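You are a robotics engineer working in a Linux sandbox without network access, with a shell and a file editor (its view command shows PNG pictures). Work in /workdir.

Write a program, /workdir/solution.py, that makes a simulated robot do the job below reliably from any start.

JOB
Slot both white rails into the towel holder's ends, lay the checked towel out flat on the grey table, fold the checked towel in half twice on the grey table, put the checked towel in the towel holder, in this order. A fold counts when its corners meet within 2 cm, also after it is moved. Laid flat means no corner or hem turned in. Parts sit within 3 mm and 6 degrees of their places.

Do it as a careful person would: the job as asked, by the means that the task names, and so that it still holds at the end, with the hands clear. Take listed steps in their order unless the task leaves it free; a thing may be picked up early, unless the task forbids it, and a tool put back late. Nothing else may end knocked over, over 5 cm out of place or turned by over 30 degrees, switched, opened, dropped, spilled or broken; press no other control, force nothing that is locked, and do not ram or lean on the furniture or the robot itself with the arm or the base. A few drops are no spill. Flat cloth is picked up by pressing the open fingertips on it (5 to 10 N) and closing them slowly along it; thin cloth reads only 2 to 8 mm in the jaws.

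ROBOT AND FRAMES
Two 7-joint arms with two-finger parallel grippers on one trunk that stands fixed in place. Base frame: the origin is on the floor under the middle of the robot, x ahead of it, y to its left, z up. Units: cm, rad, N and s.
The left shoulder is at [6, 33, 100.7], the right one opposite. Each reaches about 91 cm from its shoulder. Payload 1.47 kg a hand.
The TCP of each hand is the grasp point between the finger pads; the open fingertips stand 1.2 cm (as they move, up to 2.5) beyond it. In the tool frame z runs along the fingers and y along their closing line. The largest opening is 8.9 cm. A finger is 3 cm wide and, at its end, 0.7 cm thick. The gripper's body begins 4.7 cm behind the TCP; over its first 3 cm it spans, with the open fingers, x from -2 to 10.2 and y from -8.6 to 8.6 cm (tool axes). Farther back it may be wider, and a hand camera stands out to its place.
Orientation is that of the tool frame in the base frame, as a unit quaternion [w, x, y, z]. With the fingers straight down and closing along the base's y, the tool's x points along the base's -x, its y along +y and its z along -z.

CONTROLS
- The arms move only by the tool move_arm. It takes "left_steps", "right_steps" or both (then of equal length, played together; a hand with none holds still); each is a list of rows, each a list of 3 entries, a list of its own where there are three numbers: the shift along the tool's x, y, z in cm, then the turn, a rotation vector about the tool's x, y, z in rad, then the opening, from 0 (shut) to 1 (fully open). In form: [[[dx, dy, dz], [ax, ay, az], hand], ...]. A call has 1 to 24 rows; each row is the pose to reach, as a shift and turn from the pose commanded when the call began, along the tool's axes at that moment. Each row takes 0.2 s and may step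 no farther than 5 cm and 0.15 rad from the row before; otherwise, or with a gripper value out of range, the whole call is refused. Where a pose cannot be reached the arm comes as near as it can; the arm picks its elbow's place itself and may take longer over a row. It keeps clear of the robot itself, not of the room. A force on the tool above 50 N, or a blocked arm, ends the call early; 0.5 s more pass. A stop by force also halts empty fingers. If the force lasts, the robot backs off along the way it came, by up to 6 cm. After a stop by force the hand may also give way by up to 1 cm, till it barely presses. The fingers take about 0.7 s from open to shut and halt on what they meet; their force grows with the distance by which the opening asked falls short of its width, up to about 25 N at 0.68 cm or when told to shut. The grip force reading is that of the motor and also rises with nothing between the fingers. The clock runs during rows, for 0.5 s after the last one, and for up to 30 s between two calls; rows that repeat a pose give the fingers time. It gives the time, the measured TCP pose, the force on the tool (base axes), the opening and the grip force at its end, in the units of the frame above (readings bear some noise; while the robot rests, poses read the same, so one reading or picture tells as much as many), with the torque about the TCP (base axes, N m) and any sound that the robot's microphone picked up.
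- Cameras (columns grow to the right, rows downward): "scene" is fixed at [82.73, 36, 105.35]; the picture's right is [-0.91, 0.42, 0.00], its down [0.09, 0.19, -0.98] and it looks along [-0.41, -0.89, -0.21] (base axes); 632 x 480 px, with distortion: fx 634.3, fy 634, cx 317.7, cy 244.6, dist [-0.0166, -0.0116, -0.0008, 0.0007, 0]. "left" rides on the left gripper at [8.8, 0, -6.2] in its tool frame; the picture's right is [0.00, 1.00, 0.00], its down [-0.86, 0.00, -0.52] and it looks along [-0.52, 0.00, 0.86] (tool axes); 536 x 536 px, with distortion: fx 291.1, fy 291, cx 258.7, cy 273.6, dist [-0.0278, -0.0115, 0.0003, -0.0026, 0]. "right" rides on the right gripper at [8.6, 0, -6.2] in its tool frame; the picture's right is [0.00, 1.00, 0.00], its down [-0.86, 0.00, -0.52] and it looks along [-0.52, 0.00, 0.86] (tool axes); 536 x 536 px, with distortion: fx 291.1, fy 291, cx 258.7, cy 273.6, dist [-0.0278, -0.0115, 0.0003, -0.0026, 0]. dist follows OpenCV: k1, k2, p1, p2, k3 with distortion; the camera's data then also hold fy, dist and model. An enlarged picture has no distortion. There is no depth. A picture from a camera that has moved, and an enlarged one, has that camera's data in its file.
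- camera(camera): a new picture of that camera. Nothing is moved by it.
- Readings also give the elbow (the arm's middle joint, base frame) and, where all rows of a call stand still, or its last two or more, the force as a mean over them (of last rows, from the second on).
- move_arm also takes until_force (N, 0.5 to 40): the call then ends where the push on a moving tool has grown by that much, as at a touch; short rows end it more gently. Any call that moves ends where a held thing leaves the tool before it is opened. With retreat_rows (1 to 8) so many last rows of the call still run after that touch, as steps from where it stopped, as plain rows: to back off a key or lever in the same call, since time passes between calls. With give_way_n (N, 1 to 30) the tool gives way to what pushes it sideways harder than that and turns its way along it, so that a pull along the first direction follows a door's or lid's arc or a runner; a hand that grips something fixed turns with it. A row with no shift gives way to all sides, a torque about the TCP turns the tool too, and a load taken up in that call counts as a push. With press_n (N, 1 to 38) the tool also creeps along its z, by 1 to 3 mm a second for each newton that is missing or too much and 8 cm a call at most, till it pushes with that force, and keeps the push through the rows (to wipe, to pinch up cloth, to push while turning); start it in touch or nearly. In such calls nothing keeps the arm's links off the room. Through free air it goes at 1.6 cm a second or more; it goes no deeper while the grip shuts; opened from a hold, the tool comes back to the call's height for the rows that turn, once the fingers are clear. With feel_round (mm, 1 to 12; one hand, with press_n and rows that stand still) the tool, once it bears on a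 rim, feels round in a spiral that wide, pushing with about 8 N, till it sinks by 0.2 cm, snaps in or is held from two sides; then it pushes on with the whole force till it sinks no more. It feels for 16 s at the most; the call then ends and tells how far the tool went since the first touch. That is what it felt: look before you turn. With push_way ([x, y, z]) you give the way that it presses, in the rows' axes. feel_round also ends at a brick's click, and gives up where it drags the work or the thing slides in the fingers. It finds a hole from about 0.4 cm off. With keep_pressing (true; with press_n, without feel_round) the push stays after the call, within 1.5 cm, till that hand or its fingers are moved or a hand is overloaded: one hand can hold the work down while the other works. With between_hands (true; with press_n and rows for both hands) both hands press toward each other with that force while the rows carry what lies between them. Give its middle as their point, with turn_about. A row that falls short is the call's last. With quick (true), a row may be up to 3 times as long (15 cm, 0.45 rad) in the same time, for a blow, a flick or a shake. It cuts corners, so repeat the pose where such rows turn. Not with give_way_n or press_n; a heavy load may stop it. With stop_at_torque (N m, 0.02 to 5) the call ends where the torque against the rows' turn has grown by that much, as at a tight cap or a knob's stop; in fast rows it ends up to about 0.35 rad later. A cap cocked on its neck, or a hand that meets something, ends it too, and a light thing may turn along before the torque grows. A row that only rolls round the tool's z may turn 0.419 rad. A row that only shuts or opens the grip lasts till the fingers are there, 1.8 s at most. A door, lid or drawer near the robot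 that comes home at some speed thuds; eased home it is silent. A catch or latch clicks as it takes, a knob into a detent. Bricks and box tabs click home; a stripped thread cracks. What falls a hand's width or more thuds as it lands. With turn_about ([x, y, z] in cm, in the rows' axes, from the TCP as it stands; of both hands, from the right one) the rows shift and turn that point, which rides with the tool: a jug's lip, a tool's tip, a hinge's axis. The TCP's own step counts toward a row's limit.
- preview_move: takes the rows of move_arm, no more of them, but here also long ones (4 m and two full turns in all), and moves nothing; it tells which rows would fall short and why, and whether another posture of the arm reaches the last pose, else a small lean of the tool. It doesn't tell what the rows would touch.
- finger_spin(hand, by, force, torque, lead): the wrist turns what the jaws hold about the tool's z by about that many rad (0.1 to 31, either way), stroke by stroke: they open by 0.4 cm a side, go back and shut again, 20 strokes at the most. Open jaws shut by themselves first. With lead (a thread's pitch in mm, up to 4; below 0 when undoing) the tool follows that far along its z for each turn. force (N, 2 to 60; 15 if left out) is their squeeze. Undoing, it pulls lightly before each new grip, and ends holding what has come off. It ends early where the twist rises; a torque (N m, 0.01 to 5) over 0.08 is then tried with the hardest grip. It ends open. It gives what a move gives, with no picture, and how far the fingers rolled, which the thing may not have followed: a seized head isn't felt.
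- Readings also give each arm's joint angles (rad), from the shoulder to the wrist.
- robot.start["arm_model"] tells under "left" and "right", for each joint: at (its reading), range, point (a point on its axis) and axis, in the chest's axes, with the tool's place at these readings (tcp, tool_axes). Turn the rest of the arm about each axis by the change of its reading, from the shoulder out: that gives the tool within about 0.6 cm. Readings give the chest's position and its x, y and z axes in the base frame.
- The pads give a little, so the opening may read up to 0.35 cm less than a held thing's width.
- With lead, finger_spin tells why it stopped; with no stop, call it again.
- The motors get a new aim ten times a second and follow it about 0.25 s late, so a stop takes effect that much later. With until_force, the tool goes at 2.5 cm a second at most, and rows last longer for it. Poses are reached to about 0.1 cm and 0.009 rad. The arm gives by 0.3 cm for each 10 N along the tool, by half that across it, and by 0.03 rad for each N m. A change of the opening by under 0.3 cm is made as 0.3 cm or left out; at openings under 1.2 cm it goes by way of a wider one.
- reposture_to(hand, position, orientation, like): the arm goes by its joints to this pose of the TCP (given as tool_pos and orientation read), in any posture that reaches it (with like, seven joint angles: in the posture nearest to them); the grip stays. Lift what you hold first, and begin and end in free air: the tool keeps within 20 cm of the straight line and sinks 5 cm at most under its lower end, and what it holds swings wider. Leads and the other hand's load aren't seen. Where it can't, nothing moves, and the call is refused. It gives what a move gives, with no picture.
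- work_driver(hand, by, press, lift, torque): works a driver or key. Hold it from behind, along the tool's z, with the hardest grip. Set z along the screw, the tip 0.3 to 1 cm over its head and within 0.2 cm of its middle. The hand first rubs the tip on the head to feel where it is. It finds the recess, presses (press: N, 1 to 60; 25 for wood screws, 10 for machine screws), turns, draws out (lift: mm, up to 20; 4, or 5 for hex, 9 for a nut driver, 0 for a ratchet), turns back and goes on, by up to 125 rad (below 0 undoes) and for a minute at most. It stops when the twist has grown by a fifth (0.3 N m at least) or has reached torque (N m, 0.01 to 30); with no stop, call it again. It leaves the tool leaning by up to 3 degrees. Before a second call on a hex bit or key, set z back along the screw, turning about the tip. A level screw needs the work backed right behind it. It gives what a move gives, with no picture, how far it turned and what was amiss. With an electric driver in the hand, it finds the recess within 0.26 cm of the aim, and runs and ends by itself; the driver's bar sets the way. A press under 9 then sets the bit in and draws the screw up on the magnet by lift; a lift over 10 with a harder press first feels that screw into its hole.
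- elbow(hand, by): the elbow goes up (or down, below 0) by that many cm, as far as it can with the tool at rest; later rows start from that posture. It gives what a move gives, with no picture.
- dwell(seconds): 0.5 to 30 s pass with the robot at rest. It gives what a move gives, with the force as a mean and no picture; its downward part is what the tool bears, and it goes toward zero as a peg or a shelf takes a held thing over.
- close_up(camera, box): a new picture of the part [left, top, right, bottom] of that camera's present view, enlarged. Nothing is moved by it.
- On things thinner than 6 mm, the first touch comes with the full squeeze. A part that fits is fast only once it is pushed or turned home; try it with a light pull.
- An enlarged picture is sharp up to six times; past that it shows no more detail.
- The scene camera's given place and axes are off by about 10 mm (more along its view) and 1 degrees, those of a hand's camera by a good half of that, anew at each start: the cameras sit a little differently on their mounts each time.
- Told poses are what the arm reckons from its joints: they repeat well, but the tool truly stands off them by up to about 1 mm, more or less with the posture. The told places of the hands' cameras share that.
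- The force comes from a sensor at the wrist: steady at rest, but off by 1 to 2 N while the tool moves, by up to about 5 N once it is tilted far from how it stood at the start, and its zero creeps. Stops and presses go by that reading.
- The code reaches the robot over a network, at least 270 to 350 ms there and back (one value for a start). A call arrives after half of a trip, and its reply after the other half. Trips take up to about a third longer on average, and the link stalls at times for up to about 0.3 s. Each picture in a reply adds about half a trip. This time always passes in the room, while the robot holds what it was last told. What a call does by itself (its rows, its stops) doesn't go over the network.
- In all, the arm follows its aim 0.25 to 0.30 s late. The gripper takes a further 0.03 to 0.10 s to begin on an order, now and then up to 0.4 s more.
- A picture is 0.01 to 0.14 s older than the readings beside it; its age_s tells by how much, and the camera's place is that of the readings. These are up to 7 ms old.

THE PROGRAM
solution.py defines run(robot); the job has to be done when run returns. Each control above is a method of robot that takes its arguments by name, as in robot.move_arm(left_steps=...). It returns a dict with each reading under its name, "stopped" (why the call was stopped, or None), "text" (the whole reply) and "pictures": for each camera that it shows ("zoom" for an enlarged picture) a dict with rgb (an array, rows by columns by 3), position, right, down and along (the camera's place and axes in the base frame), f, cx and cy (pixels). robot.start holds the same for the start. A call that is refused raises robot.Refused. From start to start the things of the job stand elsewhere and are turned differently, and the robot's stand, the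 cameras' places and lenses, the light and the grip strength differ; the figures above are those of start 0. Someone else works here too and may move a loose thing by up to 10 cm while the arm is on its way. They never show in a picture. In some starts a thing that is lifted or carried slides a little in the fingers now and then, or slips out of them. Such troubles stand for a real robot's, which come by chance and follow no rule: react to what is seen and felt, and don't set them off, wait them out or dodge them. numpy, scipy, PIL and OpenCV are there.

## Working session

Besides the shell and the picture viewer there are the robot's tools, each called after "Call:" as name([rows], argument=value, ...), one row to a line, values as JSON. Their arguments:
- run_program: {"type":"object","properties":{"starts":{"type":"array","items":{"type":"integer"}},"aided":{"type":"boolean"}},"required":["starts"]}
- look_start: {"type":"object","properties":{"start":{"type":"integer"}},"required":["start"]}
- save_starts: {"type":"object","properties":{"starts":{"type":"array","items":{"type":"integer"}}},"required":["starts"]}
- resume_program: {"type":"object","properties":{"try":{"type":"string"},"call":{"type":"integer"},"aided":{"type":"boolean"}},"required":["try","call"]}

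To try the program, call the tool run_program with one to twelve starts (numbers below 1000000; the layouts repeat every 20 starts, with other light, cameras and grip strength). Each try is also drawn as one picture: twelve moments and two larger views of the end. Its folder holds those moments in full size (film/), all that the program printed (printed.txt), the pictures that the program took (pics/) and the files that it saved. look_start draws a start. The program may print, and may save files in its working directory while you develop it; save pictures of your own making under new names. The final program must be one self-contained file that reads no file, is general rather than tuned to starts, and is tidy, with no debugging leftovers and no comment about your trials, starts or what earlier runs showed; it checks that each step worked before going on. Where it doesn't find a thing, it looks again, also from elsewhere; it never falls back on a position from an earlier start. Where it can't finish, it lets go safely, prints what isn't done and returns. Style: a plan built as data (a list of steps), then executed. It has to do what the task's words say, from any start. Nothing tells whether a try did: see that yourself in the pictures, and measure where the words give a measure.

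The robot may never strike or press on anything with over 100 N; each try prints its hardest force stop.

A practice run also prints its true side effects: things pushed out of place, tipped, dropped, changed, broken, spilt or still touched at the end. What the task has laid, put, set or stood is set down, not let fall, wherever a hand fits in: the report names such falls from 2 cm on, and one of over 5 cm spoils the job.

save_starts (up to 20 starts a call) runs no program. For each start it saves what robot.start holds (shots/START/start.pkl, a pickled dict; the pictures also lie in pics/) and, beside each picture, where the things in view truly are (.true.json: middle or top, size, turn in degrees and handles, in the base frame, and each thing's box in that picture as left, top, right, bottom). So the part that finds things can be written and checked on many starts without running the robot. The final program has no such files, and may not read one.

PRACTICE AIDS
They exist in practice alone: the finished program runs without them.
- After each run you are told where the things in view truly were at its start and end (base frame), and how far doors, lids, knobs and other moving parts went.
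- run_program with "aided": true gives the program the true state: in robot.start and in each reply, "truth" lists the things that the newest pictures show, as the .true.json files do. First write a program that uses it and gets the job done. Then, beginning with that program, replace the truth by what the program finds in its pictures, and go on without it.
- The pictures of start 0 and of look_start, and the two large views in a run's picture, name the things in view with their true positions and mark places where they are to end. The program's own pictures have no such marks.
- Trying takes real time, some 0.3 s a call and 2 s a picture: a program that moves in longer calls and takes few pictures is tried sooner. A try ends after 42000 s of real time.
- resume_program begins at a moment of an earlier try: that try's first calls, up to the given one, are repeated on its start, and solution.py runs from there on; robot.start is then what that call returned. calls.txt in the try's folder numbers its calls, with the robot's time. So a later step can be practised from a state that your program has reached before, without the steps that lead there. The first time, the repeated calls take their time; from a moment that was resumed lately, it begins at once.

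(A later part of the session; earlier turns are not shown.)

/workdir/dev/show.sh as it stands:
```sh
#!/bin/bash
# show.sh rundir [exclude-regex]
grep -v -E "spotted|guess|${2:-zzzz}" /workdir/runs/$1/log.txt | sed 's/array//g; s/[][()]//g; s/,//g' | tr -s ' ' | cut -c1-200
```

```bash
cd /workdir; for s in 102 108 107; do echo "=== $s"; bash dev/show.sh 039_start$s "  moved|  end|^near|^held|^in |^home|^cloth|^calib|^mount"; done
```

```text
=== 102
STEP take the hands aside 0.0
STEP calibrate the camera 5.8
STEP find room on the table 29.0
spot 55. -10.63 -12.0 4.5 2.0
STEP hang the towel by a corner 39.5
pinch 'left' 61.6 -9.24 74.1 0.24 7.1 0. -0.01
 TRUTH -0.1 2.7 8.5 1.3 0.3 15.6 -3.1 -3.3 53.8 2.0 0.4 32.0 39.83 -18.27 0.09 131.8 pairs 23.7 38.6 7.6 22.7 45.8 16.4
 TRUTH 1.5 -3.2 5.8 -2.0 1.4 15.6 -3.8 0.5 53.9 4.4 1.4 31.9 40.52 -22.18 0.1 131.9 pairs 26.7 38.4 11.4 23.5 48.5 17.5
tail 48.89 -13.47 2.0 25.56
 TRUTH -11.5 -12.7 1.0 -2.3 0.8 0.1 3.6 8.3 26.6 10.3 3.6 1.6 56.92 1.6 0.2 103.4 pairs 27.2 28.2 16.4 26.3 36.4 13. 
STEP stretch its diagonal 78.7
pinch 'right' 50.53 -10.08 74.14 0.19 7.2 0.01 0.01
taut 49.3 -1. -3.9 -0.4 0.5 3.6 -0.2
STEP lay it down by a hem 110.0
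 TRUTH -13.6 -11.5 1.5 8.2 -12.4 0.1 -1.7 22.2 9.9 7.2 1.6 0.1 40.83 -3.55 0.3 86.7 pairs 24.6 37.2 21.9 24.4 36.6 14. 
next corner 50.06 -17.37 1.16 44.19 10.96 2.26 47.91 -1.7 4.02 53.76 -2.04
pinch 'right' 47.02 0.02 74.46 0.49 11.2 0.01 0. 
taut 25.45 -1.1 -2.2 -0.6 0.8 2.6 0.6
 TRUTH -6.2 -13.5 6.9 6.8 14.2 9.5 1.6 12.2 48.9 -2.3 -12.9 49.1 47.27 -8.3 0.1 126.0 pairs 42.4 39.8 30.7 25.4 49.9 48.8
 TRUTH -6.0 -12.7 6.7 7.2 12.6 9.3 1.3 12.6 49.0 -2.5 -12.5 49.1 47.5 -8.7 0.1 126.0 pairs 42.5 40.1 28.7 25.4 49.8 48. 
 TRUTH -4.9 -9.7 6.4 4.3 14.1 12.4 2.5 10.2 49.4 -2.0 -14.6 50.0 72.78 -11.8 0.1 127.9 pairs 44. 37.2 26.2 25.2 48. 47.7
STEP lay the towel flat 156.0
 TRUTH 9.0 -17.8 0.8 14.3 13.6 0.1 -9.0 16.6 1.2 -14.4 -12.4 0.3 52.25 -9.45 0.65 78.2 pairs 24. 23.6 31.8 29.6 38.9 38.7
flat? 33.6 32.66 32.94 28.64 1.37 0.66 40.43 11.6 29.6 -20.21 61.61 -26.7 68.42 5.53
far end True 33.46 67.46 5.69 1.38 61.69 -27.26 0.47
pinch 'left' 66.64 0.83 74.1 0.0 6.6 0.01 0. 'right' 61.14 -22.07 74.13 0.24 6.2 0. 0.
 TRUTH 8.7 -17.7 0.2 14.2 12.9 0.1 -8.2 16.8 1.2 -14.5 -12.1 0.3 52.85 -9.53 0.64 78.2 pairs 23.9 22.8 31.1 29.6 38.4 38.1
flat? 33.82 32.75 32.38 28.02 1.46 0.65 42.05 11.85 29.9 -19.72 61.81 -27.1 69.07 4.46
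far end False 32.52 67.32 4.93 2.0 61.77 -27.12 0.48
pinch 'left' 64.11 1.24 74.11 0.27 7.1 0. -0.01 'right' 59.79 -23.18 74.18 0.73 7.4 0.01 0.01
taut 24.04 -0.1 -2. -0.5 0.1 1.8 -0.2
 TRUTH 0.5 -13.5 47.9 6.2 9.3 50.2 1.3 17.3 11.4 -8.1 -13.0 9.5 46.88 -7.58 0.17 126.5 pairs 39.4 39.9 23.6 31.8 47.8 48.6
 TRUTH -2.4 -12.2 47.8 3.1 10.4 50.3 6.7 14.6 12.3 -7.5 -12.8 9.2 49.88 -8.75 0.16 126.6 pairs 38.9 38.4 23.5 30.9 45.4 48.4
 TRUTH 0.7 -12.1 50.0 5.0 10.7 53.2 2.5 15.0 9.7 -8.2 -13.5 8.5 72.8 -14.18 0.17 129.1 pairs 42.5 43.8 23.4 30.5 48.6 52.5
 TRUTH -8.9 -11.8 0.2 -2.9 11.6 0.4 9.0 16.2 0.1 2.7 -16.0 0.1 50.27 -8.35 0.6 77.6 pairs 12.3 12.8 24.2 32.8 33.3 28.1
flat? 33.11 28.83 33.02 27.06 0.57 0.6 32.99 12.99 24.66 -19.06 52.98 -24.44 59.57 7.92
far end True 32.52 59.45 8.04 0.43 53.36 -23.91 0.33
pinch 'left' 57.35 3.16 74.08 0.0 5.9 0.01 -0. 'right' 52.61 -18.8 74.15 0.24 6.0 0. -0.
 TRUTH -8.6 -11.9 0.2 -3.0 11.6 0.4 9.0 16.4 0.1 2.7 -16.0 0.1 50.53 -8.28 0.6 77.6 pairs 12. 12.9 24.2 33. 33.3 28.2
flat? 33.35 28.78 32.99 27.25 0.54 0.61 32.85 12.99 24.97 -19.41 53.34 -24.21 59.67 8.16
far end True 32.86 59.51 8.24 0.35 53.32 -24.03 0.27
pinch 'left' 57.49 3.45 74.11 0.24 7.0 0. 0. 'right' 53.01 -18.81 74.12 0.24 5.7 0. 0.01
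taut 24.04 -0.6 -1.4 -0.6 -0.2 2.1 -0.4
 TRUTH -6.1 -15.1 8.4 0.3 14.6 8.3 5.5 11.8 48.9 0.1 -11.3 48.4 45.75 -9.6 0.13 125.9 pairs 40.7 41. 30.4 23.7 50. 47.7
 TRUTH -3.2 -15.8 8.4 0.9 14.9 8.3 3.8 12.0 48.9 -1.6 -11.0 48.3 47.48 -9.88 0.13 125.9 pairs 40.2 40.8 31. 23.6 49.6 47.7
 TRUTH -5.3 -15.3 8.1 0.8 14.7 8.5 4.8 12.1 48.6 -0.3 -11.6 48.2 22.5 -4.22 0.13 125.5 pairs 40.6 40.4 30.6 24.2 49.9 47.6
 TRUTH -26.6 -11.6 0.1 -19.2 20.2 1.2 26.2 11.0 0.2 19.6 -19.5 0.1 54.6 -11.38 0.98 75.5 pairs 46.9 46.3 32.7 31.2 57.4 55.5
flat? 47.11 33.78 46.87 31.7 0.78 1.0 81.04 0.17 34.96 9.91 28.07 -23.17 74.32 -30.81
STEP pinch its middle 326.2
pinch 'left' 58.22 3.08 74.14 0.49 7.1 0. -0. 'right' 52.13 -25.31 74.12 0.24 6.3 0. 0.
 TRUTH -24.8 -12.1 0.1 -17.4 19.8 1.2 24.4 12.3 0.1 17.7 -20.0 0.1 55.08 -11.5 0.92 76.1 pairs 43.2 42.5 32.8 33. 54.9 53.1
STEP fold it in half 343.1
spot 48. -9.63 50.0 3.81 2.5
 TRUTH -4.2 -16.2 4.7 2.5 15.2 5.0 5.1 16.4 4.3 -3.5 -15.2 4.8 54.17 -11.25 0.06 102.4 pairs 1.2 2.9 32.1 32.8 33.9 31. 
 TRUTH 12.7 -10.9 5.3 -12.7 8.8 5.6 -12.1 12.2 4.8 12.2 -10.1 5.4 60.73 4.7 0.07 102.8 pairs 0.9 3.5 32.1 33. 33.9 31.3
STEP see that the first fold meets 364.2
folded 33.97 23.67 33.57 23.7 1.03 34.13 24.11 68.85 -11.81 42.83 10.04 27.63 -8.1 53.32 -29.71
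 TRUTH 12.7 -11.1 0.1 -12.4 8.9 0.1 -12.8 11.8 0.2 12.6 -9.7 0.1 55.52 -1.73 0.52 75.6 pairs 1.4 2.9 32.1 33.3 34.3 31.2
STEP pinch its new middle 375.6
pinch 'left' 54.75 -2.44 74.23 0.43 7.4 0.01 -0.01 'right' 41.91 -17.44 74.19 0.57 6.7 0.01 0. 
 TRUTH 10.2 -9.0 0.1 -10.0 7.0 0.1 -10.2 9.7 0.2 9.9 -7.6 0.1 55.98 -1.97 0.42 77.5 pairs 1.4 2.7 25.8 26.5 27.7 24.7
STEP fold it in half again 395.3
spot 49. -9.63 -25.0 8.94 3.16
 TRUTH -0.0 -0.8 3.3 -0.1 -0.7 6.0 -0.2 1.4 5.4 0.5 0.0 5.2 55.75 -2.05 0.06 95.6 pairs 2.2 2.2 2.7 1.6 3.1 1.2
 TRUTH 0.2 -0.8 3.8 0.0 -0.7 6.4 -0.7 1.2 5.6 0.5 0.1 5.7 67.9 -6.35 0.06 95.9 pairs 2.1 2.2 2.6 1.6 2.8 1.2
STEP see that the second fold meets 413.3
folded 23.65 16.7 23.93 17.97 1.26 24.26 18.16 41.56 7. 34.76 -15.65 50.69 -20.66 58.77 1.87
 TRUTH 1.7 -1.1 0.6 -1.7 -0.7 0.6 -0.5 1.3 0.1 0.4 0.4 0.7 56.68 1.78 0.27 75.9 pairs 2. 2.4 3.4 1.4 3.3 2.4
=== 108
STEP take the hands aside 0.0
STEP calibrate the camera 5.6
STEP find room on the table 31.5
spot 66. 4.28 -24.0 3.5 1.41
STEP hang the towel by a corner 42.8
pinch 'left' 73.33 4.34 74.25 0.24 6.5 0.07 0. 
 TRUTH 0.9 1.5 6.1 -2.4 1.7 14.0 -2.0 -3.3 54.7 3.3 0.0 28.7 50.45 -0.82 0.08 131.8 pairs 22.8 41. 8.6 26.7 48.9 15.9
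 TRUTH -1.1 4.1 3.0 -0.7 1.3 13.9 -1.6 -2.3 54.8 3.5 -3.0 28.5 50.12 -1.88 0.08 131.9 pairs 26.9 41.1 11.3 26.8 52.2 15.8
tail 51.57 8.22 2.0 28.5
 TRUTH -16.9 -4.9 0.5 -2.4 -3.8 0.1 10.3 7.4 26.8 9.0 1.2 0.6 68.3 13.38 0.19 104.0 pairs 26.6 31.6 14.5 27. 39.8 12.5
STEP stretch its diagonal 87.2
pinch 'right' 55.22 7.35 74.29 0.43 7.2 0. 0.
taut 42.99 -1. -2.9 -0.1 1. 3.2 0.1
STEP lay it down by a hem 122.9
 TRUTH -12.0 -14.5 0.1 -1.4 -10.9 0.1 9.0 22.9 9.1 4.3 2.4 0.1 48.67 7.88 0.24 86.6 pairs 23.5 36.5 11.2 22.9 43.8 14.5
next corner 52.35 7.98 3.07 65.29 10.06
TROUBLE Trouble'no corner lies beside the held one'
STEP hang the towel by a corner 151.2
pinch 'left' 42.03 18.27 74.15 0.29 6.9 0.01 0. 
 TRUTH -3.1 -0.1 54.7 10.0 1.5 30.6 1.8 6.1 4.3 -8.7 -7.4 16.1 48. -3.45 0.12 132.1 pairs 39.7 27.9 27.5 20.7 51. 25.2
 TRUTH -3.7 -0.0 54.6 6.4 -1.6 30.0 1.3 -0.8 4.0 -4.0 2.5 14.7 48.7 -3.47 0.07 132.1 pairs 40. 26.5 26.6 12.4 50.9 18.9
tail 54.56 4.73 2.0 27.87
 TRUTH 6.2 6.2 26.7 17.7 7.1 1.7 -14.2 -10.4 0.1 -9.8 -3.0 1.1 68.75 14.88 0.19 104.1 pairs 31.6 36.3 27.5 8.7 37.4 29.2
STEP stretch its diagonal 202.8
pinch 'right' 56.68 8.05 74.11 0.29 6.2 0.01 0.01
taut 49.37 -1.1 -3.2 0. 1.3 2.9 -0.3
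STEP lay it down by a hem 234.8
 TRUTH 1.0 21.8 10.2 8.4 1.7 0.4 -15.8 -11.0 0.7 6.3 -12.4 0.7 54.27 11.95 0.33 86.6 pairs 36. 27.3 23.6 22.1 38.1 14.3
next corner 62.4 14.86 2.26 66.59 12.98
pinch 'right' 60.97 17.14 74.2 0.4 7.3 0.13 0.03
taut 25.36 -2.3 -2.1 0.1 1.3 1.9 0. 
 TRUTH 3.6 10.7 48.8 -3.6 -12.2 48.5 -8.4 -13.0 7.7 8.4 14.5 8.8 58.3 7.6 0.08 126.3 pairs 40.5 41.1 24. 32.2 48.9 49.3
 TRUTH 2.4 11.5 48.8 -4.9 -11.3 48.5 -7.4 -14.0 7.8 9.9 13.9 8.8 59.65 6.83 0.09 126.4 pairs 40.8 40.9 23.9 32.8 49.2 49.3
 TRUTH 3.7 8.8 49.0 -3.6 -13.2 49.4 -9.2 -11.2 7.2 9.2 15.6 10.7 75.42 1.65 0.1 127.4 pairs 39.3 42.6 23.3 32.8 48.1 50. 
STEP lay the towel flat 284.1
 TRUTH -2.1 15.8 1.5 -10.4 -9.3 0.4 -1.2 -18.0 0.1 13.7 11.4 0.3 59.1 6.35 0.5 77.7 pairs 16.4 12.7 26.4 33. 33.7 31.8
flat? 33.7 23.22 32.86 23.74 0.51 0.51 51.97 28.69 37.09 -1.55 57.93 -11.78 72.89 17.46
far end True 33.02 72.8 17.55 0.22 57.66 -11.79 0.28
pinch 'left' 69.42 13.72 74.16 0.29 5.7 0.01 0.01 'right' 59.02 -6.6 74.1 0.36 7.2 0.01 -0. 
taut 24.07 -2.2 -2.8 0.4 1.5 2.4 0.3
 TRUTH 4.7 14.8 7.8 -8.1 -14.3 8.1 -3.4 -11.2 48.8 6.7 10.6 49.6 58.88 7.38 0.13 126.6 pairs 42.1 41.1 31.8 24. 49.2 50.6
 TRUTH 4.6 15.2 7.6 -7.3 -14.8 8.0 -3.7 -11.0 48.7 6.3 10.8 49.6 59.27 7.25 0.13 126.5 pairs 42.3 41. 32.3 24. 49.4 50.7
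 TRUTH 5.9 14.8 8.1 -8.1 -14.4 8.5 -3.8 -11.1 48.4 6.0 10.7 48.4 36.9 17.1 0.12 125.6 pairs 40.5 40.3 32.4 23.9 48.9 49.2
 TRUTH -13.2 25.1 0.7 -28.6 -4.1 0.1 13.4 -25.0 0.1 28.3 4.0 0.1 68.67 5.4 0.99 75.0 pairs 46.6 46.9 33. 32.6 56.7 57.5
flat? 46.33 33.33 46.9 33.28 0.59 1.01 97. 9.52 55.52 30.17 39.65 0.86 81.65 -20.01
STEP pinch its middle 351.5
pinch 'left' 75.94 18.07 74.18 0.29 6.8 0.01 0. 'right' 61.98 -8.04 74.11 0.29 6.9 0.01 0. 
 TRUTH -11.7 24.6 0.6 -26.8 -5.1 0.1 11.7 -24.4 0.1 27.0 5.0 0.2 68.85 5.32 0.92 75.8 pairs 43.4 43.1 33.3 33.1 54.3 54.7
STEP fold it in half 370.6
spot 59. 7.28 45.0 5.5 2.5
 TRUTH 7.8 14.4 4.2 -8.7 -14.0 4.5 -7.9 -14.5 4.2 8.6 14.2 4.1 68.65 5.33 0.06 102.0 pairs 0.8 1. 32.8 33.1 32.9 33.1
 TRUTH -11.9 11.8 4.6 10.9 -12.1 5.5 12.1 -11.5 6.1 -11.2 12.0 4.5 73.38 20.95 0.07 102.5 pairs 0.7 1.5 33. 33.1 33.5 32.7
STEP see that the first fold meets 391.7
folded 33.36 23.58 33.36 23.31 0.54 33.56 24.06 78.76 3.77 55.21 27.4 38.61 10.66 62.34 -12.78
 TRUTH -11.8 11.7 0.1 11.7 -12.2 0.3 11.9 -11.6 0.3 -11.8 12.0 0.4 67.05 15.68 0.51 75.0 pairs 0.4 0.6 33.4 33.4 33.2 33.7
STEP pinch its new middle 399.2
pinch 'left' 65.95 14.3 74.28 0.4 7.0 0.01 0. 'right' 51.9 0.4 74.15 0.4 8.1 0. 0.01
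 TRUTH -9.3 9.4 0.1 9.2 -9.8 0.2 9.3 -9.2 0.3 -9.3 9.6 0.3 67.38 15.7 0.41 77.5 pairs 0.3 0.6 26.7 26.4 26.3 26.8
STEP fold it in half again 413.6
spot 55. 9.28 -35.0 7.5 2.83
 TRUTH -0.8 1.0 4.5 0.2 -1.8 4.8 1.3 -0.9 5.1 -0.7 1.6 4.9 66.7 15.28 0.07 95.5 pairs 0.7 1.5 3. 3.2 2.9 3.5
 TRUTH -0.8 0.8 5.0 0.3 -1.7 5.4 1.4 -0.5 5.8 -1.1 1.4 5.3 74.85 9.5 0.07 95.9 pairs 0.7 1.7 2.8 3.2 2.7 3.4
STEP see that the second fold meets 431.9
folded 23.49 16.46 23.33 16.11 0.9 23.95 17.01 54.56 24.08 40.71 5.11 54.16 -4.38 67.63 14.66
 TRUTH 0.3 0.0 0.4 -0.0 -0.8 0.7 0.2 -0.1 0.8 -0.4 0.8 0.1 67.43 15.18 0.26 76.8 pairs 1.1 0.7 0.9 1.3 0.4 1.8
=== 107
STEP take the hands aside 0.0
STEP calibrate the camera 5.6
STEP find room on the table 31.7
spot 64. -8.07 -12.0 3.35 1.41
STEP hang the towel by a corner 42.1
pinch 'left' 71.65 -4.44 74.42 0.24 7.7 0.07 -0.2 
 TRUTH -4.4 0.3 6.0 5.3 -1.1 14.1 -0.1 -1.5 53.6 -0.7 2.3 28.7 45.23 -17.8 0.08 131.4 pairs 23.1 39.9 12.7 25.2 47.8 16.1
 TRUTH -2.4 -1.0 5.1 4.3 -1.1 14.1 -1.0 -0.2 53.6 -1.0 2.3 28.4 45.98 -19.1 0.08 131.4 pairs 23.6 39.9 11.2 25.3 48.5 15.6
tail 51.93 -7.9 2.0 26.85
 TRUTH -10.6 -10.0 0.1 -0.8 -4.5 0.1 5.7 6.5 27.0 5.8 8.0 0.2 63.53 6.2 0.19 103.6 pairs 24.4 29.8 11.2 26.8 35.5 14.1
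STEP stretch its diagonal 82.4
pinch 'right' 52.48 -4.27 74.6 1.22 7.1 0.01 0. 
taut 45.44 -1.1 -3.1 -0.3 0.6 3.5 -0.1
STEP lay it down by a hem 113.7
 TRUTH -10.9 -11.8 0.1 5.2 -12.8 0.1 -3.2 22.4 10.0 9.0 2.0 0.2 50.43 -2.95 0.29 86.4 pairs 24.2 37.5 16.1 25.7 36.4 15.3
next corner 59.37 -0.81 0.32 55.63 -15.86 0.44 62.36 -1.36
pinch 'right' 56.67 1.41 74.22 0.31 6.1 0. 0.01
taut 25.33 -0.1 -0.5 0.2 -0.1 0.8 -0.1
 TRUTH -6.7 -15.2 8.5 4.8 14.8 7.8 2.0 13.1 48.7 -0.0 -12.8 48.4 55.33 -6.22 0.09 125.6 pairs 40.5 41. 32.1 26. 49.9 49.3
 TRUTH -5.2 -15.4 8.3 3.9 14.8 7.9 1.7 13.2 48.7 -0.3 -12.7 48.4 55.62 -6.32 0.07 125.7 pairs 40.5 40.9 31.5 26. 50. 49.1
 TRUTH -6.4 -13.7 7.5 4.9 16.3 9.8 1.9 11.7 48.9 -0.5 -14.2 49.8 74.88 -8.67 0.11 127.0 pairs 42.7 39.5 32.1 26. 49.3 50.6
STEP lay the towel flat 165.5
 TRUTH 3.4 -18.4 1.1 11.1 13.6 0.1 -5.2 18.0 0.6 -9.4 -13.0 0.3 57.67 -7.25 0.56 77.6 pairs 13.9 16.9 32.9 31.3 37.4 33.6
flat? 33.04 26.52 32.27 26.5 1.48 0.56 43.25 12.27 36.97 -20.17 62.94 -25.54 69.04 6.15
far end True 32.53 68.96 6.31 0.42 62.07 -25.48 1.26
pinch 'left' 66.76 1.67 74.13 0.24 6.7 0.01 0.01 'right' 62.92 -20.36 74.19 0.27 6.5 0.01 0. 
taut 24.1 -0.3 -2.8 -0.9 0.4 2.6 0. 
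 TRUTH -0.4 -12.8 48.9 4.4 11.3 49.4 3.0 16.4 8.0 -6.9 -14.9 8.0 56.02 -6.2 0.14 126.5 pairs 41.5 41.7 24.6 32.8 50.4 50.3
 TRUTH -0.7 -12.1 48.8 4.0 11.5 49.4 2.4 16.4 7.8 -5.6 -15.7 8.0 56.42 -6.47 0.12 126.5 pairs 41.3 41.9 24.1 33.1 50. 50.5
 TRUTH -0.8 -12.4 48.7 3.7 11.4 48.5 3.7 16.2 8.3 -6.5 -15.2 8.2 32.62 -1.05 0.13 125.7 pairs 41. 40.5 24.3 32.9 49.7 49.4
 TRUTH 18.4 -21.7 0.1 26.7 9.3 0.1 -17.8 22.3 0.1 -27.3 -10.0 0.1 65.8 -6.52 0.99 75.2 pairs 47.2 46.4 32.1 33.7 57. 57.3
flat? 46.66 33.7 46.91 32.91 0.75 1.01 92.86 2.97 47.98 15.72 38.43 -16.61 83.77 -28.66
STEP pinch its middle 236.5
pinch 'left' 70.39 7.41 74.16 0.24 7.1 0.01 -0. 'right' 62.16 -20.91 74.21 0.24 6.6 0.01 -0. 
 TRUTH 16.4 -21.9 0.2 25.2 10.2 0.1 -16.3 22.0 0.1 -25.5 -10.4 0.1 66.05 -6.62 0.92 76.0 pairs 43.4 43.1 33.3 33.7 54.7 54.7
STEP fold it in half 255.7
spot 59. -6.07 50.0 4.5 2.24
 TRUTH -4.2 -15.9 4.2 5.5 15.4 4.3 4.0 16.2 4.2 -5.2 -15.6 4.2 65.62 -6.77 0.05 101.9 pairs 1. 1.7 32.8 33.1 33.1 32.8
 TRUTH 13.1 -10.5 6.2 -12.0 11.1 5.0 -13.1 10.7 4.9 11.9 -11.3 5.5 71.67 8.1 0.08 102.9 pairs 1.6 1.2 33.1 33.3 33.7 32.8
STEP see that the first fold meets 277.4
folded 33.02 23.61 33.48 23.4 0.4 33.72 23.88 79.08 -7.72 53.75 13.45 38.5 -4.57 64.32 -25.88
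 TRUTH 12.9 -10.5 0.6 -12.8 10.7 0.2 -13.0 10.6 0.1 12.8 -10.8 0.1 66.28 2.7 0.51 75.2 pairs 0.6 0.2 33.3 33.5 33.4 33.4
STEP pinch its new middle 286.0
pinch 'left' 65.54 1.24 74.27 0.48 6.9 0.01 -0. 'right' 52.67 -13.58 74.22 0.61 6.3 0.01 0.01
 TRUTH 10.0 -8.6 0.4 -10.1 8.9 0.2 -10.3 8.9 0.1 10.3 -9.1 0.2 66.88 2.32 0.41 77.4 pairs 0.6 0.2 26.7 27.4 26.8 27.2
STEP fold it in half again 304.9
spot 54. -4.07 -25.0 7.0 2.69
 TRUTH 0.4 0.0 4.7 0.0 0.4 4.7 -0.2 0.0 4.3 -0.4 -0.6 2.6 65.65 2.45 0.06 95.2 pairs 2.3 0.6 0.6 1.8 0.7 2.4
 TRUTH 0.5 0.2 5.4 -0.3 0.5 5.1 -0.1 -0.1 4.8 -0.1 -0.7 3.1 72.5 -0.43 0.07 95.7 pairs 2.5 0.7 0.9 1.8 0.9 2.3
STEP see that the second fold meets 323.3
folded 23.33 17.35 23.62 18.21 1.66 23.93 18.57 49.06 10.39 35.91 -8.89 49.86 -19.21 63.88 -0.2 
 TRUTH 0.7 0.6 0.9 -0.1 0.9 0.1 0.2 0.3 0.1 -0.8 -1.8 0.1 62.1 0.3 0.28 76.6 pairs 2.9 0.7 1.2 2.3 1. 2.8
```

```bash
cd /workdir && for s in 112 103 113; do echo "=== $s"; bash dev/show.sh 039_start$s "  moved|  end|^near|^held|^in |^home|^cloth|^calib|^mount"; done
```

```text
=== 112
STEP take the hands aside 0.0
STEP calibrate the camera 5.7
STEP find room on the table 26.0
spot 57. 2.65 0.0 4.5 2.0
STEP hang the towel by a corner 37.4
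pinch 'left' 68.59 4.58 74.13 0.49 6.8 0. -0.
 TRUTH -6.1 8.1 5.2 0.1 -4.5 13.7 0.0 -2.5 54.7 5.8 -1.2 28.9 43.65 -9.93 0.09 131.6 pairs 28.1 41. 16.4 26.5 51. 16.6
 TRUTH -5.5 -3.2 2.6 2.3 2.2 13.6 -0.1 0.5 54.7 3.1 0.5 28.4 43.75 -12.7 0.07 131.7 pairs 27.4 41.2 14.5 26.5 52.5 14.9
tail 41.71 -4.24 0.28 32.55
 TRUTH -11.0 -16.2 0.1 -1.4 -2.0 0.1 7.0 9.6 26.1 5.4 8.8 0.1 53.9 12.95 0.25 103.4 pairs 29.9 29.7 17.1 26.1 40.8 12.8
STEP stretch its diagonal 86.4
pinch 'right' 40.63 -0.61 74.24 0.32 6.2 0.01 0. 
taut 50.43 0.3 -3.4 -0.1 -0.3 3.7 0. 
STEP lay it down by a hem 124.4
 TRUTH -8.2 -16.6 1.3 6.9 -10.9 0.1 -5.0 22.1 9.5 6.5 5.5 0.3 43.25 6.12 0.34 86.6 pairs 26.6 36.3 16.2 22.2 39.7 16.4
next corner 49.88 11.64 0.35 50.56 -5.58 1.37 54. 11.36
pinch 'right' 46.72 13.31 74.11 0.32 7.9 0. 0.
taut 24.06 -0.1 -2. 0. -0.1 2.4 -0.2
 TRUTH -2.0 -15.5 8.0 -2.1 15.4 8.6 1.9 12.3 48.5 2.2 -12.1 48.5 48.3 2.73 0.12 125.7 pairs 40.9 40.2 30.9 24.4 49.3 48.6
 TRUTH 0.9 -14.1 8.2 -1.0 15.1 8.8 -0.1 11.8 48.6 0.2 -12.8 48.6 50.3 3.2 0.11 125.7 pairs 40.4 39.9 29.3 24.6 48. 48.6
 TRUTH 0.0 -14.8 6.9 -3.8 15.4 7.3 1.8 11.6 50.7 2.0 -12.2 51.0 80.25 3. 0.13 127.1 pairs 44.2 43.9 30.4 23.8 51.2 52. 
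STEP lay the towel flat 181.8
 TRUTH 13.2 -16.7 0.9 12.6 16.4 0.1 -12.9 12.3 0.2 -12.8 -12.1 0.2 57.15 2.48 0.75 77.5 pairs 26.3 25.8 33.1 24.4 39. 38.1
flat? 35.97 32.99 35.99 33.04 0.71 0.77 70.05 18.79 34.08 18.75 34.77 -14.24 70.76 -14.24
far end True 32.78 70.02 18.94 0.53 70.95 -13.82 0.43
pinch 'left' 68.81 13.87 74.11 0.23 6.8 0.01 0. 'right' 69.31 -8.97 74.13 0.23 7.8 0.01 -0.01
taut 24.05 -0.1 -2.3 0. -0.1 2.2 0.1
 TRUTH 2.7 -13.0 48.7 2.7 11.2 48.4 -2.8 16.8 8.5 -2.7 -15.0 7.7 47.27 3.15 0.13 125.6 pairs 41.4 40.7 24.3 31.9 50.4 48.8
 TRUTH 1.6 -13.1 48.8 1.5 11.3 48.4 -1.7 16.9 8.5 -1.3 -15.2 7.7 48.52 3.07 0.12 125.7 pairs 41.3 40.4 24.4 32.1 50.3 48.6
 TRUTH 2.1 -13.0 48.7 2.3 11.0 48.4 -2.0 16.9 8.5 -2.6 -14.8 7.8 23.45 3.12 0.13 125.7 pairs 41.2 40.6 24. 31.7 50.3 48.4
 TRUTH 22.8 -16.5 0.8 23.4 15.3 0.1 -22.6 17.4 0.1 -23.7 -16.3 0.1 56.47 3.28 0.98 75.1 pairs 46.5 46. 31.8 33.7 56.7 56.7
flat? 46.42 33.85 47.25 31.74 0.52 1.0 80.21 18.45 33.85 20.84 32.77 -13. 80.02 -13.28
STEP pinch its middle 243.0
pinch 'left' 57.57 17.76 74.15 0.56 7.0 0. 0. 'right' 56.94 -11.27 74.12 0.23 7.8 0.01 -0. 
 TRUTH 21.4 -17.0 0.7 21.7 16.0 0.1 -21.2 17.4 0.1 -21.8 -16.3 0.1 56.85 3.23 0.92 75.8 pairs 43.2 43. 33. 33.7 54.8 54.3
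STEP fold it in half 259.7
spot 53. 4.65 50.0 4.0 2.92
 TRUTH 0.9 -16.9 4.7 0.1 16.0 4.5 -0.1 17.0 4.7 -0.9 -16.2 4.3 56.75 3.08 0.07 102.2 pairs 1.9 1.1 32.9 33.2 33.9 32.2
 TRUTH 14.2 -9.7 6.3 -12.3 10.0 4.9 -13.6 10.6 5.1 11.9 -10.9 5.4 66.35 19.3 0.1 102.9 pairs 2.7 1.4 33. 33.4 34.4 32. 
STEP see that the first fold meets 279.9
folded 33.99 23.43 32.93 23.71 1.02 34.29 23.98 73.69 2.8 47.65 24.64 33.08 6.3 58.13 -15.09
 TRUTH 13.1 -11.0 1.0 -12.5 10.7 0.1 -13.4 10.8 0.1 12.7 -10.5 0.2 60.35 13.3 0.52 75.6 pairs 1. 0.9 33.5 33.7 34.2 32.9
STEP pinch its new middle 287.8
pinch 'left' 59.78 12.14 74.24 0.49 6.8 0.01 -0. 'right' 46.82 -2.81 74.18 0.49 6.8 0. 0.01
 TRUTH 10.3 -8.8 0.8 -9.7 8.6 0.1 -10.8 8.9 0.1 10.2 -8.6 0.2 60.7 13.32 0.42 77.6 pairs 0.6 1.1 26.5 27.3 27.5 26.3
STEP fold it in half again 305.9
spot 50. 5.65 -35.0 7.0 5.32
 TRUTH 1.1 -0.2 5.0 -0.4 0.3 5.1 -0.8 -0.5 3.0 0.1 0.4 4.6 60.7 12.6 0.06 95.4 pairs 1.2 2.3 1.6 2. 2.8 0.7
 TRUTH 1.2 -0.3 5.4 -0.3 0.3 5.5 -0.9 -0.5 3.4 -0.1 0.4 5.1 69.08 5.77 0.06 95.9 pairs 1.5 2.3 1.6 2.1 2.9 0.5
STEP see that the second fold meets 322.8
folded 23.8 15.26 23.61 18.16 1.33 24.45 18.02 49.19 21.05 33.55 3.11 44.4 -7.62 61.98 8.15
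 TRUTH 0.2 0.2 1.1 -0.8 1.2 0.2 0.3 -1.5 0.1 0.2 0.1 0.5 60.68 8.85 0.27 77.6 pairs 0.6 3. 1.7 1.7 2.1 1.6
=== 103
STEP take the hands aside 0.0
STEP calibrate the camera 5.5
STEP find room on the table 29.7
spot 48. -7.75 -4.0 3.35 0.5
STEP hang the towel by a corner 39.9
pinch 'left' 56.55 -4.45 74.18 0.23 6.3 0.01 -0.01
 TRUTH 0.5 -1.9 5.8 3.1 -1.4 14.1 -0.0 0.2 53.7 -3.5 2.9 29.3 31.12 -21.75 0.09 131.5 pairs 24.3 39.8 8.7 24.8 47.9 17.1
 TRUTH 2.5 -2.2 3.8 2.4 -6.4 15.1 -1.1 3.4 53.7 -3.8 5.1 29.0 32.25 -24.95 0.08 131.5 pairs 27. 40. 12. 24.9 50.4 19. 
tail 38.04 -15.45 0.53 31.04
 TRUTH -7.2 -17.9 1.4 -4.8 -4.2 0.1 5.1 11.1 26.7 7.0 11.0 0.1 45.33 2.4 0.2 103.6 pairs 32.2 32.2 14. 26.7 40.4 19.2
STEP stretch its diagonal 79.2
pinch 'right' 38.76 -11.58 74.26 0.6 6.9 0.01 -0. 
taut 51.51 -0.1 -3.4 -0.5 0.3 3.5 -0.1
STEP lay it down by a hem 115.3
 TRUTH -10.2 -16.1 0.1 7.4 -11.3 0.3 -6.1 23.4 9.7 9.0 4.1 0.2 34.25 -3.27 0.31 86.7 pairs 27.9 38.4 18.2 26.3 40.9 15.5
next corner 43.25 0.74 0.34 41.51 -14.59 1.01 45.65 1.69
pinch 'right' 40.39 2.8 74.15 0.23 8.2 -0. 0.
taut 25.62 -0.4 -2.5 -0.3 0.5 2.5 -0.1
 TRUTH -5.0 -17.2 8.5 2.2 14.9 7.5 0.6 14.3 48.9 2.0 -12.0 48.3 38.85 -8.1 0.09 125.6 pairs 40.7 41.4 32.9 26.3 51.5 48.9
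 TRUTH -4.8 -16.6 8.1 1.7 15.4 7.6 0.8 13.7 48.9 2.2 -12.6 48.3 38.67 -7.53 0.08 125.6 pairs 41. 41.3 32.7 26.3 51.1 49.4
 TRUTH -5.7 -14.2 7.1 2.5 17.4 10.3 1.0 11.4 49.2 2.2 -14.6 50.2 73.25 -7.7 0.12 127.3 pairs 43.8 39.4 32.8 26. 49.7 51.1
STEP lay the towel flat 160.2
 TRUTH 12.0 -18.7 0.4 15.8 14.4 0.3 -12.4 16.2 0.3 -15.5 -12.0 0.2 49.77 -7.95 0.77 77.4 pairs 28.3 28.3 33.3 28.5 42.6 41. 
flat? 35.57 33.16 37.18 33.41 0.95 0.79 66.05 6.61 30.65 10.07 24.47 -22.52 61.43 -26.48
far end True 33.51 65.65 6.48 0.37 60.91 -26.69 0.71
pinch 'left' 63.89 1.62 74.16 0.28 7.1 0.01 -0. 'right' 60.36 -21.51 74.14 0.23 5.4 0. -0.
taut 24.05 -0.5 -2.5 -0.1 0.3 2.6 -0.1
 TRUTH 2.1 -12.4 48.8 2.9 12.9 48.6 -0.7 15.8 8.5 -4.3 -16.3 9.6 39.4 -7.5 0.15 125.4 pairs 39.9 40.4 25.3 32.3 49.3 49.2
 TRUTH 1.2 -12.3 48.8 2.0 12.9 48.6 1.4 15.5 8.4 -4.5 -16.0 9.4 40.33 -7.57 0.14 125.4 pairs 40. 40.3 25.2 32.1 49. 49.1
 TRUTH 1.7 -12.6 48.8 2.4 12.5 48.7 1.0 15.9 8.5 -5.0 -15.7 9.5 15.73 -5.47 0.13 125.5 pairs 40. 40.4 25.1 32.2 49.4 48.9
 TRUTH 22.6 -16.8 0.3 23.1 14.4 0.1 -22.2 18.0 0.3 -23.5 -15.6 0.1 48.35 -8.05 0.92 76.9 pairs 46. 45.3 31.1 33.5 56.6 55.3
flat? 46.84 34.1 46.21 28.24 2.07 0.94 72.07 3.45 25.74 10.36 24.67 -23.72 70.87 -24.77
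far end False 30.36 71.38 5.8 2.0 70.46 -24.54 2.0
pinch 'left' 69.23 2.42 74.18 0.39 7.9 -0. -0.01 'right' 68.17 -21.3 74.13 0.48 6.7 0. 0.
taut 24.06 -0.1 -2.2 -0.1 0. 2.2 -0.3
 TRUTH 3.2 -13.8 48.8 4.4 11.8 48.6 -3.0 17.3 10.5 -4.7 -15.2 9.6 39.08 -6.38 0.15 125.6 pairs 40. 39.2 25.6 32.6 49.7 48.3
 TRUTH 1.6 -13.8 48.7 2.8 11.6 48.6 0.9 17.1 10.7 -5.2 -14.8 9.4 40.73 -6.38 0.14 125.7 pairs 39.9 38.3 25.4 32.5 49. 47.9
 TRUTH 3.2 -12.9 51.2 4.3 12.2 51.3 -1.3 16.5 9.0 -6.3 -15.7 8.9 73.28 -9.47 0.17 127.9 pairs 43.4 42.9 25.1 32.6 51.6 51.9
 TRUTH -12.4 -12.4 0.2 -11.1 13.0 0.2 13.0 16.4 0.1 10.6 -16.9 0.1 48.23 -7.18 0.72 77.4 pairs 23.4 24.3 25.4 33.4 38.4 36.9
flat? 34.84 32.6 33.98 33.52 1.11 0.74 61.52 9.36 26.73 11.14 25.06 -21.41 58.94 -24.06
far end True 33.53 61.17 9.29 0.42 58.76 -24.15 0.37
pinch 'left' 59.68 4.29 74.92 0.0 -0.2 0. 0. 'right' 57.82 -19.18 74.14 0.23 6.4 0.01 -0. 
 TRUTH -12.5 -12.3 0.2 -11.0 13.1 0.2 13.1 16.0 0.1 10.4 -16.8 0.1 48.5 -7.5 0.72 77.4 pairs 23.3 24.3 25.4 32.9 38.2 36.8
flat? 34.86 32.86 33.89 32.9 1.2 0.74 61.87 8.59 27.1 11.09 25.27 -21.72 59.07 -24.18
far end True 32.9 61.73 8.53 0.42 58.86 -24.24 0.39
pinch 'left' 60.04 3.56 74.15 0.23 6.2 0. 0.01 'right' 58.06 -19.07 74.12 0.23 6.2 0. 0.
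taut 24.03 -0.3 -2. -0.2 0.2 2.6 -0.4
 TRUTH -2.6 -16.0 8.2 -2.4 14.7 8.4 3.4 13.2 48.5 1.7 -11.8 48.5 39.03 -7.98 0.13 125.5 pairs 40.7 40.5 30.7 25.1 50.1 48.2
 TRUTH -3.8 -15.9 8.1 -1.5 15.5 8.3 3.5 12.6 48.3 1.8 -12.3 48.5 38.9 -7.42 0.12 125.5 pairs 40.9 40.4 31.5 25. 49.8 49. 
 TRUTH -2.9 -16.2 8.2 -1.5 15.5 8.4 3.0 12.7 48.4 1.3 -12.0 48.6 15.18 -6. 0.12 125.6 pairs 40.8 40.3 31.7 24.8 49.9 48.8
 TRUTH -24.6 -15.3 0.1 -22.2 18.2 0.1 24.3 14.1 0.1 22.4 -16.9 0.1 47.67 -8.18 0.98 75.4 pairs 47. 46.7 33.6 31.1 57.1 56.8
flat? 47.2 33.98 46.97 31.47 0.67 1.0 72.17 6.22 25.13 10.13 22.94 -23.77 69.89 -25.17
STEP pinch its middle 349.4
pinch 'left' 49.09 6.29 74.14 0.32 6.3 0.01 -0. 'right' 47.01 -22.66 74.13 0.32 8.1 0. 0.
 TRUTH -22.8 -15.6 0.1 -20.4 18.0 0.1 22.8 15.2 0.1 20.5 -17.6 0.1 48.02 -8.15 0.92 76.7 pairs 43.4 43.3 33.6 33. 55. 54.2
STEP fold it in half 365.6
spot 68. -12.75 40.0 6.02 2.83
 TRUTH -2.7 -16.5 4.8 1.5 16.2 4.4 1.9 16.4 4.5 -0.8 -16.0 4.6 47.18 -8.28 0.07 102.3 pairs 2. 0.5 33. 32.5 33.2 32.3
 TRUTH 9.5 -13.7 6.3 -10.5 12.6 5.4 -10.3 12.8 5.3 11.2 -11.8 6.5 83.47 -1.02 0.09 103.2 pairs 2.6 0.3 33.1 32.7 33.1 32.7
STEP see that the first fold meets 389.2
folded 33.93 23.75 33.29 23.5 0.81 34.03 24.12 87.78 -18.4 66.06 7.67 47.94 -7.7 69.45 -33.11
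 TRUTH 10.7 -13.2 0.2 -10.7 12.6 0.1 -10.8 13.1 0.3 10.7 -12.4 0.3 76.58 -5.58 0.52 75.7 pairs 0.8 0.5 33.5 33.4 34. 32.9
STEP pinch its new middle 397.4
pinch 'left' 75.99 -7.08 74.61 0.39 8.0 0.32 -0.19 'right' 60.28 -19.19 74.18 0.44 7.1 0. -0.
 TRUTH 7.8 -12.8 0.2 -8.1 12.0 0.1 -7.3 11.6 0.2 7.5 -10.8 0.3 78.07 -7.85 0.43 77.1 pairs 1.9 0.9 29.4 26.9 28.7 27.6
STEP fold it in half again 418.3
spot 39. -8.75 -25.0 6.32 2.5
 TRUTH -1.4 -1.4 1.5 0.0 0.5 4.3 1.0 1.5 6.2 0.2 -0.6 3.9 76.15 -6. 0.07 95.2 pairs 3. 2.4 3.7 3.2 6. 1.2
 TRUTH -1.0 -1.8 1.5 0.1 0.5 4.9 0.5 1.5 6.1 0.3 -0.2 3.7 58.27 -5.95 0.06 95.6 pairs 3. 1.7 4.2 3. 5.9 1.4
STEP see that the second fold meets 436.2
folded 23.43 16.35 23.88 18.68 1.89 24.93 19.43 36.78 6.17 25.87 -14.57 39.58 -23.49 52.73 -3.56
 TRUTH 1.6 -2.8 0.3 -0.5 0.8 0.1 -1.4 2.2 0.1 0.4 -0.2 0.4 50.73 -2.45 0.28 76.5 pairs 2.8 1.7 4.1 3.1 5.8 1.4
=== 113
STEP take the hands aside 0.0
STEP calibrate the camera 5.6
STEP find room on the table 29.1
spot 44. -24.17 -4.0 1.0 0.5
STEP hang the towel by a corner 39.4
pinch 'left' 56.39 -19.45 74.2 0.24 7.1 0.02 -0.05
 TRUTH 0.3 1.7 7.1 -1.3 -1.8 14.3 -2.9 -3.2 54.1 3.8 3.2 30.1 29.38 -35.73 0.09 131.0 pairs 23.3 39.9 8.2 25.7 47.4 17.3
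 TRUTH 3.1 -4.5 4.5 -5.8 -1.2 14.9 -1.8 1.5 54.2 4.5 4.3 29.4 28.25 -40.48 0.08 131.1 pairs 26.4 39.6 14. 25.7 50.3 18.6
tail 33.27 -31.59 0.59 31.16
 TRUTH -8.2 -17.2 1.0 -6.2 -0.5 2.9 4.3 11.2 26.4 10.2 6.6 0.1 41.62 -14.38 0.24 103.4 pairs 30.1 28.3 16.9 27.3 40.1 18.1
STEP stretch its diagonal 79.1
pinch 'right' 35.82 -28.65 74.13 0.24 6.0 0. -0.
taut 51.72 0. -3.7 -0.2 0. 3.6 -0.4
TROUBLE OutOfReach'right hand out of reach approached as far as the arm can: row 7 row 7: joint 2 4 at its end 1 is at the shoulder; short by 2.4 cm and 0.0 rad'
STEP hang the towel by a corner 128.4
pinch 'left' 27.69 -20.63 74.28 0.08 6.6 0. -0.01
pinch 'left' 28.46 -20.77 74.41 0.44 7.4 0.01 -0.01
 TRUTH -2.6 2.3 47.0 -1.7 0.3 54.5 1.1 -2.5 13.5 3.2 -0.2 9.9 28.2 -39.83 0.08 130.8 pairs 37.6 41.2 7.8 4.8 34. 44.9
 TRUTH -4.6 4.2 47.5 -3.2 1.7 54.6 2.8 -5.5 14.3 5.0 -0.3 10.1 29.7 -41.27 0.07 130.8 pairs 38.9 41.4 7.7 7. 35.4 45.3
tail 37.64 -22.07 2.0 20.72
 TRUTH 3.5 10.2 19.1 5.0 7.2 26.5 -7.4 -7.6 4.3 -1.2 -9.8 0.1 40.95 -12.05 0.15 103.0 pairs 28. 29.4 8.2 7.7 25.7 32. 
TROUBLE Trouble'the towel does not hang to its full length'
STEP hang the towel by a corner 224.4
pinch 'left' 27.16 -22.63 74.31 0.48 5.9 -0. -0.
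TROUBLE Slipped'stopped in row 3 left hand: the held thing left the tool; the commanded pose is now the measured one'
```

```bash
cd /workdir; for s in 102 108 107 112 103; do echo "=== $s"; bash dev/show.sh 039_start$s "TRUTH" | sed -n '/pinch its new middle/,$p' | grep -E "pinch '|moved" | head -3; done; ls runs/039_start107/pics | tail -12; cat dev/mont.py; cat dev/g1.py; bash dev/show.sh 036_start4 | tail -20
```

```text
=== 102
pinch 'left' 54.75 -2.44 74.23 0.43 7.4 0.01 -0.01 'right' 41.91 -17.44 74.19 0.57 6.7 0.01 0. 
 moved 398.7 'left' 54.68 -2.39 92.54 0.43 'right' 41.55 -17.56 92.62 0.43
 moved 403.1 'left' 67.21 -7. 92.84 0.43 'right' 58.83 -25.33 92.81 0.43
=== 108
pinch 'left' 65.95 14.3 74.28 0.4 7.0 0.01 0. 'right' 51.9 0.4 74.15 0.4 8.1 0. 0.01
 moved 416.6 'left' 65.6 14.31 92.09 0.4 'right' 51.62 0.11 92.24 0.4
 moved 421.0 'left' 73.28 8.6 92.68 0.4 'right' 61.94 -7.63 92.66 0.4
=== 107
pinch 'left' 65.54 1.24 74.27 0.48 6.9 0.01 -0. 'right' 52.67 -13.58 74.22 0.61 6.3 0.01 0.01
 moved 308.1 'left' 65.11 1.6 92.02 0.48 'right' 52.53 -13.97 92.2 0.31
 moved 311.8 'left' 72.14 -1.53 92.57 0.48 'right' 63.67 -19.53 92.59 0.31
=== 112
pinch 'left' 59.78 12.14 74.24 0.49 6.8 0.01 -0. 'right' 46.82 -2.81 74.18 0.49 6.8 0. 0.01
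 moved 309.0 'left' 59.49 12.46 92.2 0.49 'right' 46.7 -3.08 92.31 0.49
 moved 312.7 'left' 68.32 5.03 92.67 0.49 'right' 56.85 -11.37 92.72 0.49
=== 103
pinch 'left' 75.99 -7.08 74.61 0.39 8.0 0.32 -0.19 'right' 60.28 -19.19 74.18 0.44 7.1 0. -0.
 moved 421.4 'left' 75.41 -6.31 92.19 0.39 'right' 59.97 -19.33 92.39 0.44
 moved 425.7 'left' 57.27 -6.15 92.69 0.39 'right' 48.75 -24.23 92.82 0.44
132_right.json
132_right.png
134_right.json
134_right.png
140_scene.json
140_scene.png
142_scene.json
142_scene.png
144_scene.json
144_scene.png
152_right.json
152_right.png
import sys, cv2, numpy as np, os
def mont(files, out, cols=3, h=536, label=True):
    ims=[]
    for f in files:
        im = cv2.imread(f) if isinstance(f,str) else f
        s=h/im.shape[0]; im=cv2.resize(im,None,fx=s,fy=s,interpolation=cv2.INTER_AREA if s<1 else cv2.INTER_CUBIC)
        if label and isinstance(f,str): cv2.putText(im,os.path.basename(f)[:-4],(4,16),0,0.5,(0,0,255),1,cv2.LINE_AA)
        ims.append(im)
    W=max(i.shape[1] for i in ims)
    ims=[cv2.copyMakeBorder(i[:h],0,h-min(h,i.shape[0]),0,W-i.shape[1],0) for i in ims]
    cols=min(cols,len(ims))
    while len(ims)%cols: ims.append(ims[0]*0)
    cv2.imwrite(out,np.vstack([np.hstack(ims[r:r+cols]) for r in range(0,len(ims),cols)]))
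if __name__=='__main__':
    mont(sys.argv[4:], sys.argv[1], int(sys.argv[2]), int(sys.argv[3]))
def zoom(arms, scene=True):
    arms.call('close_up', camera='left', box=[168, 330, 348, 510])
    if scene:
        pic = arms.call('camera', camera='scene')['pictures']['scene']
        u, v = View(pic, np.zeros(6)).project(arms.fingertips('left')[None])[0]
        v = min(v, 430)
        arms.call('close_up', camera='scene', box=[int(u - 60), int(v - 55), int(u + 60), int(v + 45)])
    truth('scene')
def run(robot):
    arms, eye, work, sp, fo = setup(robot, *CAL)
    fo.corners = np.array([[68.59, -13.41], [47.08, 11.56], [29.11, -3.38], [50.71, -28.66]])
    fold = replace(SECOND_FOLD, **VAR)
    crease, half, flap = fo.crease()
    crease, half, drop = crease.moved(fold.bias), half - fold.inset, flap - fold.gap / 2
    arms.go(fo.pair(crease, half + 4, HOVER_Z + 12, fold.turn, fold.gap))
    fo.pinch({hand: (crease.at(0, SIDE[hand] * half), crease.angle + fold.turn) for hand in HANDS}, fold.gap, fold.rows)
    zoom(arms)
    fo.move(fo.pair(crease, half, TABLE_Z + 4, fold.turn), step=2.5)
    zoom(arms)
    fo.move(fo.pair(crease, half, TABLE_Z + drop + 6, fold.turn), step=2.5, rest=2)
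    zoom(arms)
pinch 'left' 56.64 -2.2 74.27 0.44 7.2 0.01 -0.01 'right' 41.57 -14.6 74.6 0.68 10.2 -0. 0.01
 TRUTH 8.7 -10.0 0.3 -8.3 9.9 0.1 -8.7 10.0 0.1 8.4 -9.9 0.1 58.23 -0.8 0.41 77.6 pairs 0.4 0.4 26.2 26.2 26.5 25.9
 moved 268.5 'left' 56.21 -2.01 77.42 0.44 'right' 41.11 -15.06 77.49 0.36
 TRUTH 8.2 -9.4 0.3 -7.8 9.2 0.1 -8.2 9.4 0.1 7.9 -9.2 0.1 57.42 -1.05 0.38 80.6 pairs 0.4 0.4 24.5 24.6 24.9 24.3
 moved 273.2 'left' 56.55 -2.06 92.53 0.44 'right' 41.36 -14.92 92.53 0.36
 TRUTH 0.4 -0.1 5.3 -0.5 0.5 5.6 -0.1 0.1 4.9 0.0 -0.3 5.2 57.85 -1.35 0.07 95.7 pairs 0.5 0.9 1.1 0.5 0.7 1. 
```

```bash
cd /workdir && ls runs/039_start107/pics | tr '\n' ' '; echo; tail -32 runs/039_start107/calls.txt | cut -c1-150; ls runs/036_start4/pics | tr '\n' ' '
```

```text
000_left.json 000_left.png 000_right.json 000_right.png 000_scene.json 000_scene.png 004_right.json 004_right.png 007_right.json 007_right.png 010_right.json 010_right.png 012_right.json 012_right.png 015_right.json 015_right.png 017_right.json 017_right.png 020_right.json 020_right.png 022_right.json 022_right.png 026_right.json 026_right.png 035_scene.json 035_scene.png 038_scene.json 038_scene.png 042_right.json 042_right.png 059_right.json 059_right.png 070_scene.json 070_scene.png 072_scene.json 072_scene.png 074_scene.json 074_scene.png 082_right.json 082_right.png 093_scene.json 093_scene.png 095_scene.json 095_scene.png 097_scene.json 097_scene.png 107_right.json 107_right.png 109_right.json 109_right.png 111_right.json 111_right.png 113_right.json 113_right.png 120_scene.json 120_scene.png 122_scene.json 122_scene.png 124_scene.json 124_scene.png 132_right.json 132_right.png 134_right.json 134_right.png 140_scene.json 140_scene.png 142_scene.json 142_scene.png 144_scene.json 144_scene.png 152_right.json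 152_right.png 
92 246.8 s move_arm
93 255.7 s move_arm
94 256.0 s camera
95 260.2 s move_arm
96 260.6 s camera
97 266.3 s move_arm
98 266.7 s camera
99 272.2 s move_arm
100 273.5 s move_arm
101 275.9 s move_arm
102 277.4 s move_arm
103 280.8 s move_arm
104 283.8 s move_arm
105 284.2 s camera
106 286.0 s move_arm
107 286.3 s camera
108 292.5 s move_arm
109 294.2 s move_arm
110 296.7 s move_arm
111 304.9 s move_arm
112 305.2 s camera
113 308.1 s move_arm
114 308.5 s camera
115 311.8 s move_arm
116 312.1 s camera
117 317.2 s move_arm
118 318.5 s move_arm
119 320.9 s move_arm
120 323.3 s move_arm
121 326.2 s move_arm
122 331.6 s move_arm
123 331.9 s camera
124_right.json 124_right.png 130_zoom.json 130_zoom.png 131_scene.json 131_scene.png 132_zoom.json 132_zoom.png 133_scene.json 133_scene.png 135_zoom.json 135_zoom.png 136_scene.json 136_scene.png 137_zoom.json 137_zoom.png 138_scene.json 138_scene.png 140_zoom.json 140_zoom.png 141_scene.json 141_scene.png 142_zoom.json 142_zoom.png 143_scene.json 143_scene.png 
```

```bash
cd /workdir && python3 dev/mont.py tmp/m.png 3 400 runs/036_start4/pics/130_zoom.png runs/036_start4/pics/135_zoom.png runs/036_start4/pics/140_zoom.png runs/036_start4/pics/132_zoom.png runs/036_start4/pics/137_zoom.png runs/036_start4/pics/142_zoom.png runs/039_start107/pics/140_scene.png runs/039_start107/pics/142_scene.png runs/039_start107/pics/152_right.png
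```

```text
(no output)
```

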